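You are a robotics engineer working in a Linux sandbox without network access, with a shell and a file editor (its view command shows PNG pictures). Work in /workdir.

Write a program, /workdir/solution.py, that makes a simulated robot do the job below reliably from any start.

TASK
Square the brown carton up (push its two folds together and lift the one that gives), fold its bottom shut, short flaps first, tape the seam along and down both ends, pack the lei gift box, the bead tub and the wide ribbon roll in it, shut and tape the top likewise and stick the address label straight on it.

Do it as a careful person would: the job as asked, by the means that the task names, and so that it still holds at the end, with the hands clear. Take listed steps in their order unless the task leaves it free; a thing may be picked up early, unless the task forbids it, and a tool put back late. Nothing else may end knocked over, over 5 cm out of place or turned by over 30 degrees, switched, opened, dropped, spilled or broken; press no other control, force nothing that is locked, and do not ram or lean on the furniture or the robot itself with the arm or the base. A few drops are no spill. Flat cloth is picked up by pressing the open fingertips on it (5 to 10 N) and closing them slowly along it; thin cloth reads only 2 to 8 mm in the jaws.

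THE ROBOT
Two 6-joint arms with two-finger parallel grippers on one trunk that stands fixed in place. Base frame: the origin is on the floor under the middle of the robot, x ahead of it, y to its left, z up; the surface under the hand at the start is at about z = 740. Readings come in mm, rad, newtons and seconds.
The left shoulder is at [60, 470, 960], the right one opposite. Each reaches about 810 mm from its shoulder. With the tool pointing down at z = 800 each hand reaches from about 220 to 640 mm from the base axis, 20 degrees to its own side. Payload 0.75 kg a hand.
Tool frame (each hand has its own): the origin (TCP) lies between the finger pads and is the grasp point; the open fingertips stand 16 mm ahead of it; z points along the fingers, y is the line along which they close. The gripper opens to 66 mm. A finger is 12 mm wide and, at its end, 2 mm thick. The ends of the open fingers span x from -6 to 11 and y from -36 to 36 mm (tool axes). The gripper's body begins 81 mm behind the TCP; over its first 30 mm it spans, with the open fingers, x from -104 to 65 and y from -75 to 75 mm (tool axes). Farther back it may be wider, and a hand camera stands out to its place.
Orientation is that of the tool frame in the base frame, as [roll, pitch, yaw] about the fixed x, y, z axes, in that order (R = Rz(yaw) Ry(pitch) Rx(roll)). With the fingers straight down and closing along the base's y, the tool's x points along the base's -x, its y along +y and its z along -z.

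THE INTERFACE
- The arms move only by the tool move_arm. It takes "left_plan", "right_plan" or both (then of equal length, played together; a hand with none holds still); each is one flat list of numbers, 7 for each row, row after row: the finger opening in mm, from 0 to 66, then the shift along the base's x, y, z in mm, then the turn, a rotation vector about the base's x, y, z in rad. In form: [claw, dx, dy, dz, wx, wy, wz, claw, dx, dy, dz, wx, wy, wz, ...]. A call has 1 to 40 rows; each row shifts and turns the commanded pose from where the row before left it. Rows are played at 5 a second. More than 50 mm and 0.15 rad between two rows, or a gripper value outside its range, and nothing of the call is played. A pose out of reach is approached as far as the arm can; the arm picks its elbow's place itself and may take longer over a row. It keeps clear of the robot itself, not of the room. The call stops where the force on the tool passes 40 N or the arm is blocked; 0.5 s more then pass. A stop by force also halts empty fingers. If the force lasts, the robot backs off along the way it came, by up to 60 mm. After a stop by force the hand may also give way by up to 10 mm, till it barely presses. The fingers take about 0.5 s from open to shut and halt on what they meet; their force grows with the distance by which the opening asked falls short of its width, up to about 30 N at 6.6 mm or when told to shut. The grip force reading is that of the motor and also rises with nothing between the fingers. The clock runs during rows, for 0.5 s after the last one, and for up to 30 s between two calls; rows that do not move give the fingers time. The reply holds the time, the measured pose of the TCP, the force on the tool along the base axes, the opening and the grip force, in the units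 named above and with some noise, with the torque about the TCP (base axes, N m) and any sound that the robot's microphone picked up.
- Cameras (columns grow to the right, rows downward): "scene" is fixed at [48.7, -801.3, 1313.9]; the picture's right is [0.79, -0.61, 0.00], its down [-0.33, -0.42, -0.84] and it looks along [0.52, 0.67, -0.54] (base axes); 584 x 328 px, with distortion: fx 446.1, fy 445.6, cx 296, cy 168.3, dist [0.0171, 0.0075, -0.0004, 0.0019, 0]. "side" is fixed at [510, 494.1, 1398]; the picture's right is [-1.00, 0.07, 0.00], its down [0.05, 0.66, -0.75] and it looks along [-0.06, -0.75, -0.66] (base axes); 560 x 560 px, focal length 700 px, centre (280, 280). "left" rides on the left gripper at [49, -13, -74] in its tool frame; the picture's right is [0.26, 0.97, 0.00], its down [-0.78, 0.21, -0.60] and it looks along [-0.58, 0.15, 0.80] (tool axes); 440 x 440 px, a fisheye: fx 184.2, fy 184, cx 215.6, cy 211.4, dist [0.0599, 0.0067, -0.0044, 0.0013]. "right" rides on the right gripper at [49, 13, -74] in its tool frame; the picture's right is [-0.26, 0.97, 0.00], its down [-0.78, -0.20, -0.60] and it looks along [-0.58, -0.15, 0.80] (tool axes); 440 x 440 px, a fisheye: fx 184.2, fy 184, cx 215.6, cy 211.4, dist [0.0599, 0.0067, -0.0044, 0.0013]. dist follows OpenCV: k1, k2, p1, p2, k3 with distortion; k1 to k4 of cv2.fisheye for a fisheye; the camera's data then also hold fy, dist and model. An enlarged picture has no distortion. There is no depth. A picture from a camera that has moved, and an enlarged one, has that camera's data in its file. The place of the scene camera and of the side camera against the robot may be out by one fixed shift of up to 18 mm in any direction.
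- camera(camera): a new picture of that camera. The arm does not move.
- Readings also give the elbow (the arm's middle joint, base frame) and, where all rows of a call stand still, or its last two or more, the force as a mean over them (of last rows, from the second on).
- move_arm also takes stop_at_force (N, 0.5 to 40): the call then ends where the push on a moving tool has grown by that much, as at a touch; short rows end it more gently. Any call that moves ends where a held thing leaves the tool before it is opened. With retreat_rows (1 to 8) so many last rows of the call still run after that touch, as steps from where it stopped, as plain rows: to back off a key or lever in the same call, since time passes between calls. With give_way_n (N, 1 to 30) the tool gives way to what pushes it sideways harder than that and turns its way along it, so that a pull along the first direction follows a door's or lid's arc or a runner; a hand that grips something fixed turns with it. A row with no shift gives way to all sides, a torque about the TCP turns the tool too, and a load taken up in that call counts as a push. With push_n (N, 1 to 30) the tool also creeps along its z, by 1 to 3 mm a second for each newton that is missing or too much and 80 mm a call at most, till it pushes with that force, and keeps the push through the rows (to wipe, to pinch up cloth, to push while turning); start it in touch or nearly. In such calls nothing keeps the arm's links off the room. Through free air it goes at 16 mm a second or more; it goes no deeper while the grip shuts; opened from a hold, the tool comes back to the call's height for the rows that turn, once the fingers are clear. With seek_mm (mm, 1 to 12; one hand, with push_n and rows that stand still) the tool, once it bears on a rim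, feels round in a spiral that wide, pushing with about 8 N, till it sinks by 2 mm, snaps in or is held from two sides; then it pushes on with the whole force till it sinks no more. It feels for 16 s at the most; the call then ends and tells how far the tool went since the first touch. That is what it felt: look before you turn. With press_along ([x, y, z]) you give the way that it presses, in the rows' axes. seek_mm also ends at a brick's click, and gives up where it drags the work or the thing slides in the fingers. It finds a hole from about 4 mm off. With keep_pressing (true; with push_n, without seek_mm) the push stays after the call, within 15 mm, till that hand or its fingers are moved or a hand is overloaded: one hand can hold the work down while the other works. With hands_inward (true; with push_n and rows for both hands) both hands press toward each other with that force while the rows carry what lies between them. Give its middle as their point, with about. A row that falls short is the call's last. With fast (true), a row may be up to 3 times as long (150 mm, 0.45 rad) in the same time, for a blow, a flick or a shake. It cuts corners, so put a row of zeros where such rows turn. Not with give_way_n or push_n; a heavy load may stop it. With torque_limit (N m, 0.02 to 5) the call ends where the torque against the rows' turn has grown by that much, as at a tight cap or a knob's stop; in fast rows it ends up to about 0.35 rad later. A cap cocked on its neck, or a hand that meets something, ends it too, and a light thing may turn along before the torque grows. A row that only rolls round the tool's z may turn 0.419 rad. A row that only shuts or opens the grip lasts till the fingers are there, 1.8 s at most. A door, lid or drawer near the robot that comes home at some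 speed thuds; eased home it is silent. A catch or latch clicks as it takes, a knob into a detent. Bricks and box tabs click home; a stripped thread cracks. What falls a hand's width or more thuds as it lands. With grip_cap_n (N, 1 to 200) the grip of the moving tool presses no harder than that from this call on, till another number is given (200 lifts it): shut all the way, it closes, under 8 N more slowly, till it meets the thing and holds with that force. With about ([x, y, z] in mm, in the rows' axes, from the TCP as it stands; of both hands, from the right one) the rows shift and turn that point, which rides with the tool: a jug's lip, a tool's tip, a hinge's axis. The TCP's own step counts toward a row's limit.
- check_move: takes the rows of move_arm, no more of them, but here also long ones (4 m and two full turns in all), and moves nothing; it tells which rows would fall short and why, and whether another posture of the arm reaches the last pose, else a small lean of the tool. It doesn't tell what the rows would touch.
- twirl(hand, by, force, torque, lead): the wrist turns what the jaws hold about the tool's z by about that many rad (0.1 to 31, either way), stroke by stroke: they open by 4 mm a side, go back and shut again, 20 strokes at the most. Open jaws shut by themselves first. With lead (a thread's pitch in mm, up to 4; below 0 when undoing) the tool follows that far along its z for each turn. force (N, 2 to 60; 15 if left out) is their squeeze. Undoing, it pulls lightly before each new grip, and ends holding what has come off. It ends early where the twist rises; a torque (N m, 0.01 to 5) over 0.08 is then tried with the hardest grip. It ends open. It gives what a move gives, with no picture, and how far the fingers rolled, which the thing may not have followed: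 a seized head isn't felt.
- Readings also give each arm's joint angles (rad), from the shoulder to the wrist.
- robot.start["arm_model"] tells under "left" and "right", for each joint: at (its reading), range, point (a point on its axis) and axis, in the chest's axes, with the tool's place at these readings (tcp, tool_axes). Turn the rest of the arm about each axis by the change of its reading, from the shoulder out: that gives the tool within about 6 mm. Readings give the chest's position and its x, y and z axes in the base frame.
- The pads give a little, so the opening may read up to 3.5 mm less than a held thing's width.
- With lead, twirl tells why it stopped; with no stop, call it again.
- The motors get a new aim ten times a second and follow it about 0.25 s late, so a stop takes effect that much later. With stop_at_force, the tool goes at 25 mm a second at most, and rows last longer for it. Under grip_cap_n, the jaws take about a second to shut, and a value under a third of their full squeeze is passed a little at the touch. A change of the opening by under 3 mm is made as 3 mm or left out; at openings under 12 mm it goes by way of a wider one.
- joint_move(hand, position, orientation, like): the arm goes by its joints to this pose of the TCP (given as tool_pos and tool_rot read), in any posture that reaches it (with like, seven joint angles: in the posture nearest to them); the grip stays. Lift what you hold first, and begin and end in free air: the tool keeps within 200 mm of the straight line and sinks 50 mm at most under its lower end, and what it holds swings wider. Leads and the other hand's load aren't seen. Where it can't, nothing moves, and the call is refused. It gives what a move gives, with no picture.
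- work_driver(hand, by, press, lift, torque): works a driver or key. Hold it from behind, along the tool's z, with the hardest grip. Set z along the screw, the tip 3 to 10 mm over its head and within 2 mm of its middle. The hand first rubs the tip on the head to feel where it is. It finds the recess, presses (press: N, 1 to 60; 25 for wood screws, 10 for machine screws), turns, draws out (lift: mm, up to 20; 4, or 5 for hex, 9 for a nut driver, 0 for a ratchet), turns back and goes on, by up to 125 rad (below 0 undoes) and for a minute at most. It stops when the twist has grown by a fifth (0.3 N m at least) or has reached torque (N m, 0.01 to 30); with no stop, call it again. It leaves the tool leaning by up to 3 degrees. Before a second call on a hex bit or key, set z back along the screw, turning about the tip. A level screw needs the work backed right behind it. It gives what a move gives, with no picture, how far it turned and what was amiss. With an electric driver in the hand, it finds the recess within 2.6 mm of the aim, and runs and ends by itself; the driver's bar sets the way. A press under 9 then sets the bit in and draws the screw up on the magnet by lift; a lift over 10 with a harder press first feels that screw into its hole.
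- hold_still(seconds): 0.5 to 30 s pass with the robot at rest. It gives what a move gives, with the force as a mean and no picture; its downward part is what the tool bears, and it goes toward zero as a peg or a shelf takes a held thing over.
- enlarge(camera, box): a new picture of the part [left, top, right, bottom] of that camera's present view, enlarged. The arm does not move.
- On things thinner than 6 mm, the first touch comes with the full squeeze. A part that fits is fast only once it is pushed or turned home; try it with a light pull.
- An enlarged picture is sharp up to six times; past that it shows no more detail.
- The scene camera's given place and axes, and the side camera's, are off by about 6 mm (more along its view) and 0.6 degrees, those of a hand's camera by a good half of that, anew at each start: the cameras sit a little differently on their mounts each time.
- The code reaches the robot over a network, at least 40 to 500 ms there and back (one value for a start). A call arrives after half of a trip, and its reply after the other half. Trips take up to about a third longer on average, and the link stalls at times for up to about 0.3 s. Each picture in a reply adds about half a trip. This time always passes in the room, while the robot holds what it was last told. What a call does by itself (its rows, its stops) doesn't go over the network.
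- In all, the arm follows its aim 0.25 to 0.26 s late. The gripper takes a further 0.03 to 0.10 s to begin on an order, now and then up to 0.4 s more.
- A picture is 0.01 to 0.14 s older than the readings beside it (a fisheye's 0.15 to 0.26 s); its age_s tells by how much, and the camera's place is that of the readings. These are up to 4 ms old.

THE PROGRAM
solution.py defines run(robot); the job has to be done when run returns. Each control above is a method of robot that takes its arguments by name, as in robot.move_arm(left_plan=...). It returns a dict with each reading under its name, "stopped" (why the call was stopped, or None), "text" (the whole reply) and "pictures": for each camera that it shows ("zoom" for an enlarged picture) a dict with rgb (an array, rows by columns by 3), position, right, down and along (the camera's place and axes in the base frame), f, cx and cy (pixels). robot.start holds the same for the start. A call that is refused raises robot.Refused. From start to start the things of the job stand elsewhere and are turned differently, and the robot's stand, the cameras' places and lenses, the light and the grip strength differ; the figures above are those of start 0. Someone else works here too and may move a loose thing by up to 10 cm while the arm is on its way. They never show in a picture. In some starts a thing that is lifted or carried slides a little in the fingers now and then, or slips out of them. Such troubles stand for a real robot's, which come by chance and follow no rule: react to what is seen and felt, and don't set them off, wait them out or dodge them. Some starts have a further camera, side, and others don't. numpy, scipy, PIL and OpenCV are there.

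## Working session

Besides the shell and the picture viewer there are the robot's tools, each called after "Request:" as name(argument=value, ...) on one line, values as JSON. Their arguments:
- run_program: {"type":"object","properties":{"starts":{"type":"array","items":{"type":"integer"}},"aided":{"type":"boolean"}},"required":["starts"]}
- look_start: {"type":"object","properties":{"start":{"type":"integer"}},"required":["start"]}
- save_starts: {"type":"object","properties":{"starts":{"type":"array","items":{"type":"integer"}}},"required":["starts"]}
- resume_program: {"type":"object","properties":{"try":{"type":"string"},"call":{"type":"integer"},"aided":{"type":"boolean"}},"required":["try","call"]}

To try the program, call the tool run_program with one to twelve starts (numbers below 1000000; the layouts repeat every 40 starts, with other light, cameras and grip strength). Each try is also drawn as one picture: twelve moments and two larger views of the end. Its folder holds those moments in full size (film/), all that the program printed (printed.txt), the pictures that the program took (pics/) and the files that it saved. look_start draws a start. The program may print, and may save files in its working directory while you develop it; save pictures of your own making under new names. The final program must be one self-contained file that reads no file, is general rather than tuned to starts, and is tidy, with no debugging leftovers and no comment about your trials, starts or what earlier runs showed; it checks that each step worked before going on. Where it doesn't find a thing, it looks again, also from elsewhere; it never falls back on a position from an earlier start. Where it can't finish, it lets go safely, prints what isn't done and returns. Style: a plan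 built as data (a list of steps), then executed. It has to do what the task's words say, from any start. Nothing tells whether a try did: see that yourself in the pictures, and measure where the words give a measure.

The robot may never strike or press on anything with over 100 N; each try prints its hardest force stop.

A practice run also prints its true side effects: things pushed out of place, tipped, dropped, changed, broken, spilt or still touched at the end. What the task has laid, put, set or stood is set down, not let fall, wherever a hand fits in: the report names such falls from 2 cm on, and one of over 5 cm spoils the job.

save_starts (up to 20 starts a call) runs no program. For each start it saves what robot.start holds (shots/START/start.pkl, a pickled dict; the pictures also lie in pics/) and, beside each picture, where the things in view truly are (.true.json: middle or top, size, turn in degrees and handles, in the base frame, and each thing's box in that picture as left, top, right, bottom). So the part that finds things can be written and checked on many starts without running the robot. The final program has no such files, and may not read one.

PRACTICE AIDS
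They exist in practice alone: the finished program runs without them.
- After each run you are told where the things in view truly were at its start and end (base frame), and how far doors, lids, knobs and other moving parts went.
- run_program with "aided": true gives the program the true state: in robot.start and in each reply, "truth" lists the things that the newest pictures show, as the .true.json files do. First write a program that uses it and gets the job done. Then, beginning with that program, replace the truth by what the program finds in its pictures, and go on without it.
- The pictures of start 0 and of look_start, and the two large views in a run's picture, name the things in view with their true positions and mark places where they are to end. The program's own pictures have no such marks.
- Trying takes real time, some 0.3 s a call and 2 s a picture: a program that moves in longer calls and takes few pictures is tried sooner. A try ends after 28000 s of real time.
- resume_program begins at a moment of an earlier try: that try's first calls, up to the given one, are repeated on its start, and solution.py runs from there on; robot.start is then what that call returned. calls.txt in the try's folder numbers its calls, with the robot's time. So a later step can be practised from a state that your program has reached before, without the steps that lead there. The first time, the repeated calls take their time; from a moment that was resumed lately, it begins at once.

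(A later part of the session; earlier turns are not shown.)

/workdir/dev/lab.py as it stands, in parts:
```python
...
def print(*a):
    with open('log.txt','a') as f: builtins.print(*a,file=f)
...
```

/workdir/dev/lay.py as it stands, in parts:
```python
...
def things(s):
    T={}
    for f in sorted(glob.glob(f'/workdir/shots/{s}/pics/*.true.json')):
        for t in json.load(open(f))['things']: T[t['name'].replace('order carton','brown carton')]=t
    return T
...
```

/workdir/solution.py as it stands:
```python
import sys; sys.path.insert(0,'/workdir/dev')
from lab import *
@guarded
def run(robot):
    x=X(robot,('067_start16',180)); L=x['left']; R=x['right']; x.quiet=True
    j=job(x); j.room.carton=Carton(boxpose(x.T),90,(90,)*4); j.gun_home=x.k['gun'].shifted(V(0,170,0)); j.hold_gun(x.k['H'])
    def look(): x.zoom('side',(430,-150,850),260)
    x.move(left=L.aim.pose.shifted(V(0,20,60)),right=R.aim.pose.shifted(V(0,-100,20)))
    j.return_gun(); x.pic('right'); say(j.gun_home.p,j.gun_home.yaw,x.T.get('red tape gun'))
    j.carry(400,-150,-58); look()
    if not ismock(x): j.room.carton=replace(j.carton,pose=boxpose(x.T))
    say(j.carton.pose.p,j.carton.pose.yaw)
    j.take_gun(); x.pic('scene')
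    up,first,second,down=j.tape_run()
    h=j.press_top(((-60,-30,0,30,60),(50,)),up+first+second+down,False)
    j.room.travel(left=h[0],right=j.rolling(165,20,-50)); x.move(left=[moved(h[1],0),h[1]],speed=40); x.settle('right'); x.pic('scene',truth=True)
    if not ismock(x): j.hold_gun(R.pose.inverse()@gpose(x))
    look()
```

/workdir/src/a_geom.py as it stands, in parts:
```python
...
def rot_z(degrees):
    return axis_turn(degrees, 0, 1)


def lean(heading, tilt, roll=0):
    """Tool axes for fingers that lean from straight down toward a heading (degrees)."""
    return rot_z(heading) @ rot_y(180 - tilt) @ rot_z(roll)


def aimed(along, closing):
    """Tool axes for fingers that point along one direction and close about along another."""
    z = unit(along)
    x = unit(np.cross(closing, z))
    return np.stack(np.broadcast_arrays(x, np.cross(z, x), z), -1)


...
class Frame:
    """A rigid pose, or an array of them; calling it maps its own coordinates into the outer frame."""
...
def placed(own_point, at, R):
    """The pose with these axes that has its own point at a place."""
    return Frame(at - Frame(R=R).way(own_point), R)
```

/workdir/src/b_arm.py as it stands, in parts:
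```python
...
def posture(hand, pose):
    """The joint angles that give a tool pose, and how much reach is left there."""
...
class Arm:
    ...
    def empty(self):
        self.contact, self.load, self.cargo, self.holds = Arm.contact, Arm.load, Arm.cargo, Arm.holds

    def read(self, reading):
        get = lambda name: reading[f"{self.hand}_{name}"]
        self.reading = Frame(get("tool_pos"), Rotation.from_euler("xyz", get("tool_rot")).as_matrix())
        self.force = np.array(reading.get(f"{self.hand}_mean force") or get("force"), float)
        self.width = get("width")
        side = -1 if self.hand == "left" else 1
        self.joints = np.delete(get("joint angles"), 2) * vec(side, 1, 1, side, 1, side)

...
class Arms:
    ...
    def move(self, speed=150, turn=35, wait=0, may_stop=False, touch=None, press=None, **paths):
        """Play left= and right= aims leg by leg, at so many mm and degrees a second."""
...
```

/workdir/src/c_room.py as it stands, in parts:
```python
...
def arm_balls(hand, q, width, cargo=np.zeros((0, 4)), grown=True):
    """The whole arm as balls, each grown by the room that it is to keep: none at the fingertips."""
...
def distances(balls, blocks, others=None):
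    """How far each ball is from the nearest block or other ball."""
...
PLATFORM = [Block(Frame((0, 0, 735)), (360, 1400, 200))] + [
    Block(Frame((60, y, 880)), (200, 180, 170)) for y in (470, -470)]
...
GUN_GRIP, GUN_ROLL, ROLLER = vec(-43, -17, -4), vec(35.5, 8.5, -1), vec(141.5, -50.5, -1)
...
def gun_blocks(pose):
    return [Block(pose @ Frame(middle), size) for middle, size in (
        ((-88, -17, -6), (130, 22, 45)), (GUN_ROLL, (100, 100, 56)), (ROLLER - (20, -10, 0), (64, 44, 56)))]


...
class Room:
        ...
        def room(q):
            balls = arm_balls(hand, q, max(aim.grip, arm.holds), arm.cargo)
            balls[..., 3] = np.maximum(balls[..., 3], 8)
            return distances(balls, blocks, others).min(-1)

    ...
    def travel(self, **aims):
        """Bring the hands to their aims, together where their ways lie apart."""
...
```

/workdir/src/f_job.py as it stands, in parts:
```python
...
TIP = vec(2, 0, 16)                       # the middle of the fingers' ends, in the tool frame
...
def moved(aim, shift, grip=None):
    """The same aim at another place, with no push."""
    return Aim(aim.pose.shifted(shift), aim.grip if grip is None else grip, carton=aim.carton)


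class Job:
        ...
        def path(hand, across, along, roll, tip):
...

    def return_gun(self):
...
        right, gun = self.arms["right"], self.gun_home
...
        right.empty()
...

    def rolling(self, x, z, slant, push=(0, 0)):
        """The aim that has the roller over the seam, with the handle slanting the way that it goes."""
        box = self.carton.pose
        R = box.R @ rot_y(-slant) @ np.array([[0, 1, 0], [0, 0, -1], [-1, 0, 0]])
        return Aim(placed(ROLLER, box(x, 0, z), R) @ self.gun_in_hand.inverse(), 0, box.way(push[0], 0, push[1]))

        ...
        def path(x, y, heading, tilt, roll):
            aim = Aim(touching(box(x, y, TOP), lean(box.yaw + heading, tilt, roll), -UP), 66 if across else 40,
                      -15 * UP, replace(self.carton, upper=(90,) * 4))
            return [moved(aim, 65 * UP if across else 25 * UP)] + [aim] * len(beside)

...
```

```bash
cd /workdir && python3 - <<'E'
s=open('src/f_job.py').read()
a=s.index('    def return_gun'); b=s.index('    def rolling')
s=s[:a]+'''    def return_gun(self):
        """Let the gun down nose first, so that it swivels back to level in the fingers."""
        right, gun = self.arms["right"], self.gun_home
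        grasp = Aim(Frame(gun(GUN_GRIP), lean(gun.yaw, 0)), 0)
        self.room.travel(right=moved(grasp, 190 * UP))
        self.arms.move(right=moved(grasp, 30 * UP), speed=70)
        right.empty()
        self.arms.move(right=grasp, speed=30)
        self.arms.move(right=[Aim(grip=60), Aim(), Aim(), Aim(), moved(grasp, 70 * UP, 60)])
        self.room.things["gun"] = gun_blocks(gun)

'''+s[b:]
open('src/f_job.py','w').write(s)
E
cat > tmp/t1.py <<'E'
import sys; sys.path[:0]=['dev','src']
from lab import *
from builtins import print
for yaw,c in ((-101,(412,-134)),(-80,(400,-150)),(-58,(400,-150)),(-58,(440,-150))):
  B=Frame((*c,880),rot_z(yaw))
  for roll in (0,90,180,270):
    P=placed(TIP,B(-113-28,0,0),aimed(B.R[:,0],UP)@rot_z(roll)); q,s=posture('left',P); d=distances(arm_balls('left',q,56),PLATFORM); print(yaw,roll,np.degrees(q),s,d.min(),d.argmin())
E
python3 tmp/t1.py
```

```text
-101 0 [ -31.2   53.3   81.5 -104.6   75.8 -133.4] 110.4166161940393 32.351361500994145 73
-101 90 [ -31.1   53.9   80.8 -104.5   75.8  -43.5] 108.23834077510963 31.33400800459593 73
-101 180 [ -31.1   53.8   80.3 -104.3   75.7   45.9] 106.710251028159 31.409080996907022 73
-101 270 [ -31.1   53.3   81.  -104.4   75.7  136.1] 108.88182858803884 32.42857205075654 73
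-80 0 [ -44.3   41.7  110.2 -140.8   67.5 -107.4] 212.12110350519907 46.49938768249202 51
-80 90 [ -44.    42.1  109.8 -140.5   67.6  -17.4] 210.56385680940406 53.63373501070137 73
-80 180 [ -43.8   41.9  109.6 -140.2   67.3   72.2] 209.81991773101515 54.13914687363105 73
-80 270 [ -44.    41.4  110.  -140.4   67.2  162.3] 211.37422761531184 55.19237018264528 73
-58 0 [-64.9  38.9 118.1 172.5  67.2 -87.1] 245.06448200569372 7.380000000000003 51
-58 90 [-64.6  39.2 118.1 172.9  67.5   2.7] 244.84399502238983 8.903684471760606 62
-58 180 [-64.2  38.8 118.2 173.2  67.2  92.6] 245.510602673856 11.517744447529644 62
-58 270 [ -64.6   38.5  118.3  172.9   67.  -177.2] 245.7314977956641 12.203201249462715 62
-58 0 [-59.3  40.4 113.8 178.6  64.1 -89.4] 226.76066201371987 11.8985616007947 51
-58 90 [-59.   40.7 113.7 178.9  64.4   0.5] 226.37199074816533 38.85110526835044 62
-58 180 [-58.7  40.4 113.8 179.3  64.2  90.3] 226.82705499983916 41.34291685562377 62
-58 270 [ -59.    40.   113.9  178.9   63.9 -179.5] 227.2161933929624 40.99591545590452 62
```

```bash
cd /workdir && ls
```

```text
dev
last.sh
old
pics
runs
shots
solution.py
src
start0
tmp
tools_mont.py
```

```bash
cd /workdir && wc -l src/*.py dev/*.py solution.py && cat src/a_geom.py src/b_arm.py
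```

```text
  112 src/a_geom.py
  210 src/b_arm.py
  230 src/c_room.py
  135 src/f_job.py
   95 dev/exp.py
   14 dev/g.py
   48 dev/kin.py
  116 dev/lab.py
   15 dev/lay.py
   45 dev/mock.py
   58 dev/sfm.py
   41 dev/sfm2.py
   18 dev/top.py
   18 solution.py
 1155 total
import numpy as np
from scipy.spatial.transform import Rotation

# ---------------------------------------------------------------- geometry

UP = np.array([0.0, 0.0, 1.0])


def vec(*values):
    return np.array(values, float)


def length(v):
    return np.linalg.norm(v, axis=-1)


def unit(v):
    return np.asarray(v, float) / length(v)[..., None]


def points(x, y, z):
    return np.stack(np.broadcast_arrays(x, y, z), -1).astype(float)


def rot(rotvec):
    return Rotation.from_rotvec(rotvec).as_matrix()


def rotvec(matrix):
    return Rotation.from_matrix(matrix).as_rotvec()


def axis_turn(degrees, i, j):
    angle = np.radians(degrees)
    R = np.zeros(np.shape(angle) + (3, 3)) + np.eye(3)
    R[..., i, i] = R[..., j, j] = np.cos(angle)
    R[..., j, i], R[..., i, j] = np.sin(angle), -np.sin(angle)
    return R


def rot_x(degrees):
    return axis_turn(degrees, 1, 2)


def rot_y(degrees):
    return axis_turn(degrees, 2, 0)


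def rot_z(degrees):
    return axis_turn(degrees, 0, 1)


def lean(heading, tilt, roll=0):
    """Tool axes for fingers that lean from straight down toward a heading (degrees)."""
    return rot_z(heading) @ rot_y(180 - tilt) @ rot_z(roll)


def aimed(along, closing):
    """Tool axes for fingers that point along one direction and close about along another."""
    z = unit(along)
    x = unit(np.cross(closing, z))
    return np.stack(np.broadcast_arrays(x, np.cross(z, x), z), -1)


def bearing(v):
    return np.degrees(np.arctan2(v[..., 1], v[..., 0]))


def wrap(degrees, period=360):
    return (degrees + period / 2) % period - period / 2


def grid(*ranges):
    """All combinations of the values, as one row for each range."""
    return np.array(np.meshgrid(*ranges, indexing="ij"), float).reshape(len(ranges), -1)


class Frame:
    """A rigid pose, or an array of them; calling it maps its own coordinates into the outer frame."""

    def __init__(self, p=(0, 0, 0), R=np.eye(3)):
        self.p, self.R = np.array(p, float), np.array(R, float)

    def __call__(self, *point):
        return self.p + self.way(*point)

    def way(self, *direction):
        direction = np.asarray(direction[0], float) if len(direction) == 1 else points(*direction)
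        return direction @ self.R.T if self.R.ndim == 2 else (self.R @ direction[..., None])[..., 0]

    def __matmul__(self, other):
        return Frame(self(other.p), self.R @ other.R)

    def inverse(self):
        back = Frame(R=np.swapaxes(self.R, -1, -2))
        return Frame(-back.way(self.p), back.R)

    def shifted(self, shift):
        return Frame(self.p + shift, self.R)

    def toward(self, other, part):
        turn = rot(part * rotvec(other.R @ self.R.T))
        return Frame(self.p + part * (other.p - self.p), turn @ self.R)

    @property
    def yaw(self):
        return bearing(self.R[..., 0])


def placed(own_point, at, R):
    """The pose with these axes that has its own point at a place."""
    return Frame(at - Frame(R=R).way(own_point), R)
from a_geom import *
from dataclasses import dataclass, field, replace

# ---------------------------------------------------------------- the arms

HANDS = ("left", "right")
OTHER = dict(zip(HANDS, HANDS[::-1]))
SHOULDER = {"left": vec(60, 470, 960), "right": vec(60, -470, 960)}
UPPER_ARM, FOREARM, HAND, CRANK = 305.85, 300.0, 199.7, 0.196
JOINT_RANGE = np.array([[-3.054, 3.054], [-1.815, 1.2217], [0.035, 3.107],
                        [-3.054, 3.054], [-1.8326, 2.199], [-3.054, 3.054]])
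STIFFNESS = vec(65, 265, 227, 78, 37, 10.4) * 1e3   # N mm per rad
SAG = vec(0, 1.87, 2, 12, 10, 0) * 1e-6            # rad per N mm of the arm's own weight
FRICTION = vec(1, 3, 5.6, 4.6, 5, 4) * 1e-3         # rad that a moving joint trails by
LOAD_FRICTION = vec(0, 1.45, 0, 0, 0, 0) * 1e-6     # more of it, per N mm of weight


class Trouble(Exception):
    """A step did not come out as it should."""


def chain(hand, q):
    """The tool's pose, and each joint's place and axis."""
    d = np.moveaxis(np.degrees(q), -1, 0)
    waist = rot_z(d[0])
    elbow = SHOULDER[hand] + (waist @ rot_y(d[1] + np.degrees(CRANK)))[..., 2] * UPPER_ARM
    forearm = waist @ rot_y(d[1] + d[2]) @ rot_z(d[3])
    wrist = elbow + forearm[..., 2] * FOREARM
    R = forearm @ rot_y(d[4]) @ rot_z(d[5])
    places = np.broadcast_arrays(SHOULDER[hand], SHOULDER[hand], elbow, wrist, wrist, wrist)
    axes = np.broadcast_arrays(UP, waist[..., 1], waist[..., 1], forearm[..., 2], forearm[..., 1], R[..., 2])
    return Frame(wrist + R[..., 2] * HAND, R), np.array(places), np.array(axes)


def posture(hand, pose):
    """The joint angles that give a tool pose, and how much reach is left there."""
    w = pose(0, 0, -HAND) - SHOULDER[hand]
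    spare = UPPER_ARM + FOREARM - length(w)
    d = np.clip(length(w), 10, UPPER_ARM + FOREARM - 0.01)
    rise = np.arccos((UPPER_ARM ** 2 + d * d - FOREARM ** 2) / (2 * UPPER_ARM * d))
    bend = np.arccos((d * d - UPPER_ARM ** 2 - FOREARM ** 2) / (2 * UPPER_ARM * FOREARM))
    q = [np.radians(bearing(w)), np.arctan2(length(w[..., :2]), w[..., 2]) - rise - CRANK, bend + CRANK]
    M = rot_y(-np.degrees(q[1] + q[2])) @ rot_z(-np.degrees(q[0])) @ pose.R
    q += [np.arctan2(M[..., 1, 2], M[..., 0, 2]), np.arccos(np.clip(M[..., 2, 2], -1, 1)),
          np.arctan2(M[..., 2, 1], -M[..., 2, 0])]
    return np.stack(q, -1), spare


def torques(places, axes, point, force, joints=6):
    """Joint torques (N mm) of a force at a point that the first so many joints carry."""
    torque = np.einsum("ij,ij->i", axes, np.cross(point - places, force))
    torque[joints:] = 0
    return torque


def own_weight(tool, places, axes):
    shoulder, _, elbow, wrist = places[:4]
    return (torques(places, axes, 0.3 * shoulder + 0.7 * elbow, -7.85 * UP, 2)
            + torques(places, axes, 0.4 * elbow + 0.6 * wrist, -7.26 * UP, 3)
            + torques(places, axes, tool(-10, 0, -120), -9.32 * UP))


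@dataclass
class Aim:
    """Where a tool is to be, how far open, and with what force it is to push there."""
    pose: Frame = None
    grip: float = None
    push: np.ndarray = field(default_factory=lambda: np.zeros(3))
    carton: object = None   # the carton as it will be by then, where the move changes it


class Arm:
    """Turns aims into rows, making up for the soft joints' sag and friction."""

    contact = vec(0, 0, 12)                 # where in the tool frame its pushes act
    load, load_at = 0.0, vec(0, 0, 0)       # the weight that it carries, and where
    cargo, holds = np.zeros((0, 4)), 0.0    # that thing as balls in the tool frame, and its width

    def __init__(self, hand, reading):
        self.hand = hand
        self.offset = np.zeros(6)   # true joint angles less their readings
        self.read(reading)
        self.restart(self.width, sagging=0.6)

    def empty(self):
        self.contact, self.load, self.cargo, self.holds = Arm.contact, Arm.load, Arm.cargo, Arm.holds

    def read(self, reading):
        get = lambda name: reading[f"{self.hand}_{name}"]
        self.reading = Frame(get("tool_pos"), Rotation.from_euler("xyz", get("tool_rot")).as_matrix())
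        self.force = np.array(reading.get(f"{self.hand}_mean force") or get("force"), float)
        self.width = get("width")
        side = -1 if self.hand == "left" else 1
        self.joints = np.delete(get("joint angles"), 2) * vec(side, 1, 1, side, 1, side)

    @property
    def pose(self):
        """Where the tool truly is."""
        true, read = (chain(self.hand, q)[0] for q in (self.joints + self.offset, self.joints))
        return true @ read.inverse() @ self.reading

    def restart(self, grip, sagging=0.0):
        """Take the measured pose as the commanded one, as the robot does after a stop."""
        self.aim = Aim(self.pose, min(grip, 66))
        self.q = self.loaded = self.joints + self.offset
        sag = sagging * SAG * own_weight(*chain(self.hand, self.q))
        self.command = chain(self.hand, self.joints - sag)[0] if sagging else self.reading
        self.slack = np.zeros(6)
        self.trim = np.zeros(6)

    def crept(self, push):
        """Account for the way that the robot has crept by itself to push with a force."""
        way = unit(push)
        pose = self.aim.pose.shifted(way * (way @ (self.pose.p - self.aim.pose.p)))
        before = self.command
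        self.row(Aim(pose, self.aim.grip, self.aim.push + push))
        self.command = before.shifted(way * (way @ (self.wanted.p - before.p)))

    def row(self, aim):
        self.aim = aim
        self.q, spare = posture(self.hand, aim.pose)
        if spare < 0:
            raise Trouble(f"a place is out of the {self.hand} arm's reach")
        tool, places, axes = chain(self.hand, self.q)
        weight = own_weight(tool, places, axes)
        effort = (torques(places, axes, tool(self.contact), aim.push)
                  + torques(places, axes, tool(self.load_at), self.load * UP))
        loaded = self.q + self.trim + effort / STIFFNESS
        self.slack = np.clip(self.slack + (loaded - self.loaded) / 0.004, -1, 1)
        self.loaded = loaded
        friction = FRICTION + LOAD_FRICTION * np.abs(weight)
        self.wanted = chain(self.hand, loaded - self.offset - SAG * weight + 0.9 * friction * self.slack)[0]
        shift, turn = self.wanted.p - self.command.p, rotvec(self.wanted.R @ self.command.R.T)
        shift *= min(1, 49.5 / (np.linalg.norm(shift) + 1e-9))
        turn *= min(1, 0.149 / (np.linalg.norm(turn) + 1e-9))
        self.command = Frame(self.command.p + shift, rot(turn) @ self.command.R)
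        return [float(v) for v in (aim.grip, *shift, *turn)]


class Arms:
    """Both arms, moved together through lists of aims."""

    def __init__(self, robot):
        self.robot = robot
        self.arm = {hand: Arm(hand, robot.start) for hand in HANDS}

    def __getitem__(self, hand):
        return self.arm[hand]

    def move(self, speed=150, turn=35, wait=0, may_stop=False, touch=None, press=None, **paths):
        """Play left= and right= aims leg by leg, at so many mm and degrees a second."""
        paths = {h: list(p) if isinstance(p, list) else [p] for h, p in paths.items() if p}
        rows = {hand: [] for hand in paths}
        for leg in range(max(map(len, paths.values()))):
            legs, count = {}, 1
            for hand, path in paths.items():
                old = self[hand].aim
                new = path[leg] if leg < len(path) else old
                new = Aim(new) if isinstance(new, Frame) else new
                new = Aim(new.pose or old.pose, old.grip if new.grip is None else new.grip,
                          np.array(new.push, float))
                angle = np.degrees(np.linalg.norm(rotvec(new.pose.R @ old.pose.R.T)))
                seconds = max(np.linalg.norm(new.pose.p - old.pose.p) / speed, angle / turn,
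                              np.linalg.norm(new.push - old.push) / 20)
                legs[hand], count = (old, new), max(count, int(np.ceil(5 * seconds - 0.05)))
            for hand, (old, new) in legs.items():
                for part in np.arange(1, count + 1) / count:
                    push = old.push + part * (new.push - old.push)
                    rows[hand].append(self[hand].row(Aim(old.pose.toward(new.pose, part), new.grip, push)))
        for hand in rows:
            rows[hand] += [self[hand].row(self[hand].aim) for _ in range(wait)]
        if touch:
            return self.play(rows, True, stop_at_force=touch)
        if press is None:
            return self.play(rows, may_stop)
        done = self.play(rows, may_stop, push_n=float(np.linalg.norm(press)),
                         press_along=[float(v) for v in unit(press)])
        for hand in rows if done else ():
            self[hand].crept(np.array(press, float))
        return done

    def play(self, rows, may_stop, **options):
        for first in range(0, max(map(len, rows.values())), 40):
            plans = {f"{hand}_plan": sum(r[first:first + 40], []) for hand, r in rows.items()}
            reply = self.robot.move_arm(**plans, **options)
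            for arm in self.arm.values():
                arm.read(reply)
            short = [f"{key}: {reply[key]}" for key in reply if "out of reach" in key]
            if reply["stopped"] or short:
                for hand, arm in self.arm.items():
                    if hand in rows:
                        arm.restart(rows[hand][first][0], sagging=0 if reply["stopped"] else 1)
                    elif reply["stopped"]:
                        arm.command = arm.pose
                        self.robot.move_arm(**{f"{hand}_plan": arm.row(arm.aim) + arm.row(arm.aim)})
                if not may_stop:
                    raise Trouble("a move ended early: " + (reply["stopped"] or short[0]))
                return False
        return True

    def settle(self, *hands, within=1.5, tries=2):
        """Trim the commands until the free-standing tools read as aimed."""
        for _ in range(tries):
            off = [h for h in hands if np.linalg.norm(self[h].pose.p - self[h].aim.pose.p) > within]
            if not off:
                return
            for hand in off:
                arm = self[hand]
                arm.trim += 0.8 * np.clip(arm.q - posture(hand, arm.pose)[0], -0.03, 0.03)
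            self.move(**{hand: self[hand].aim for hand in off})
```

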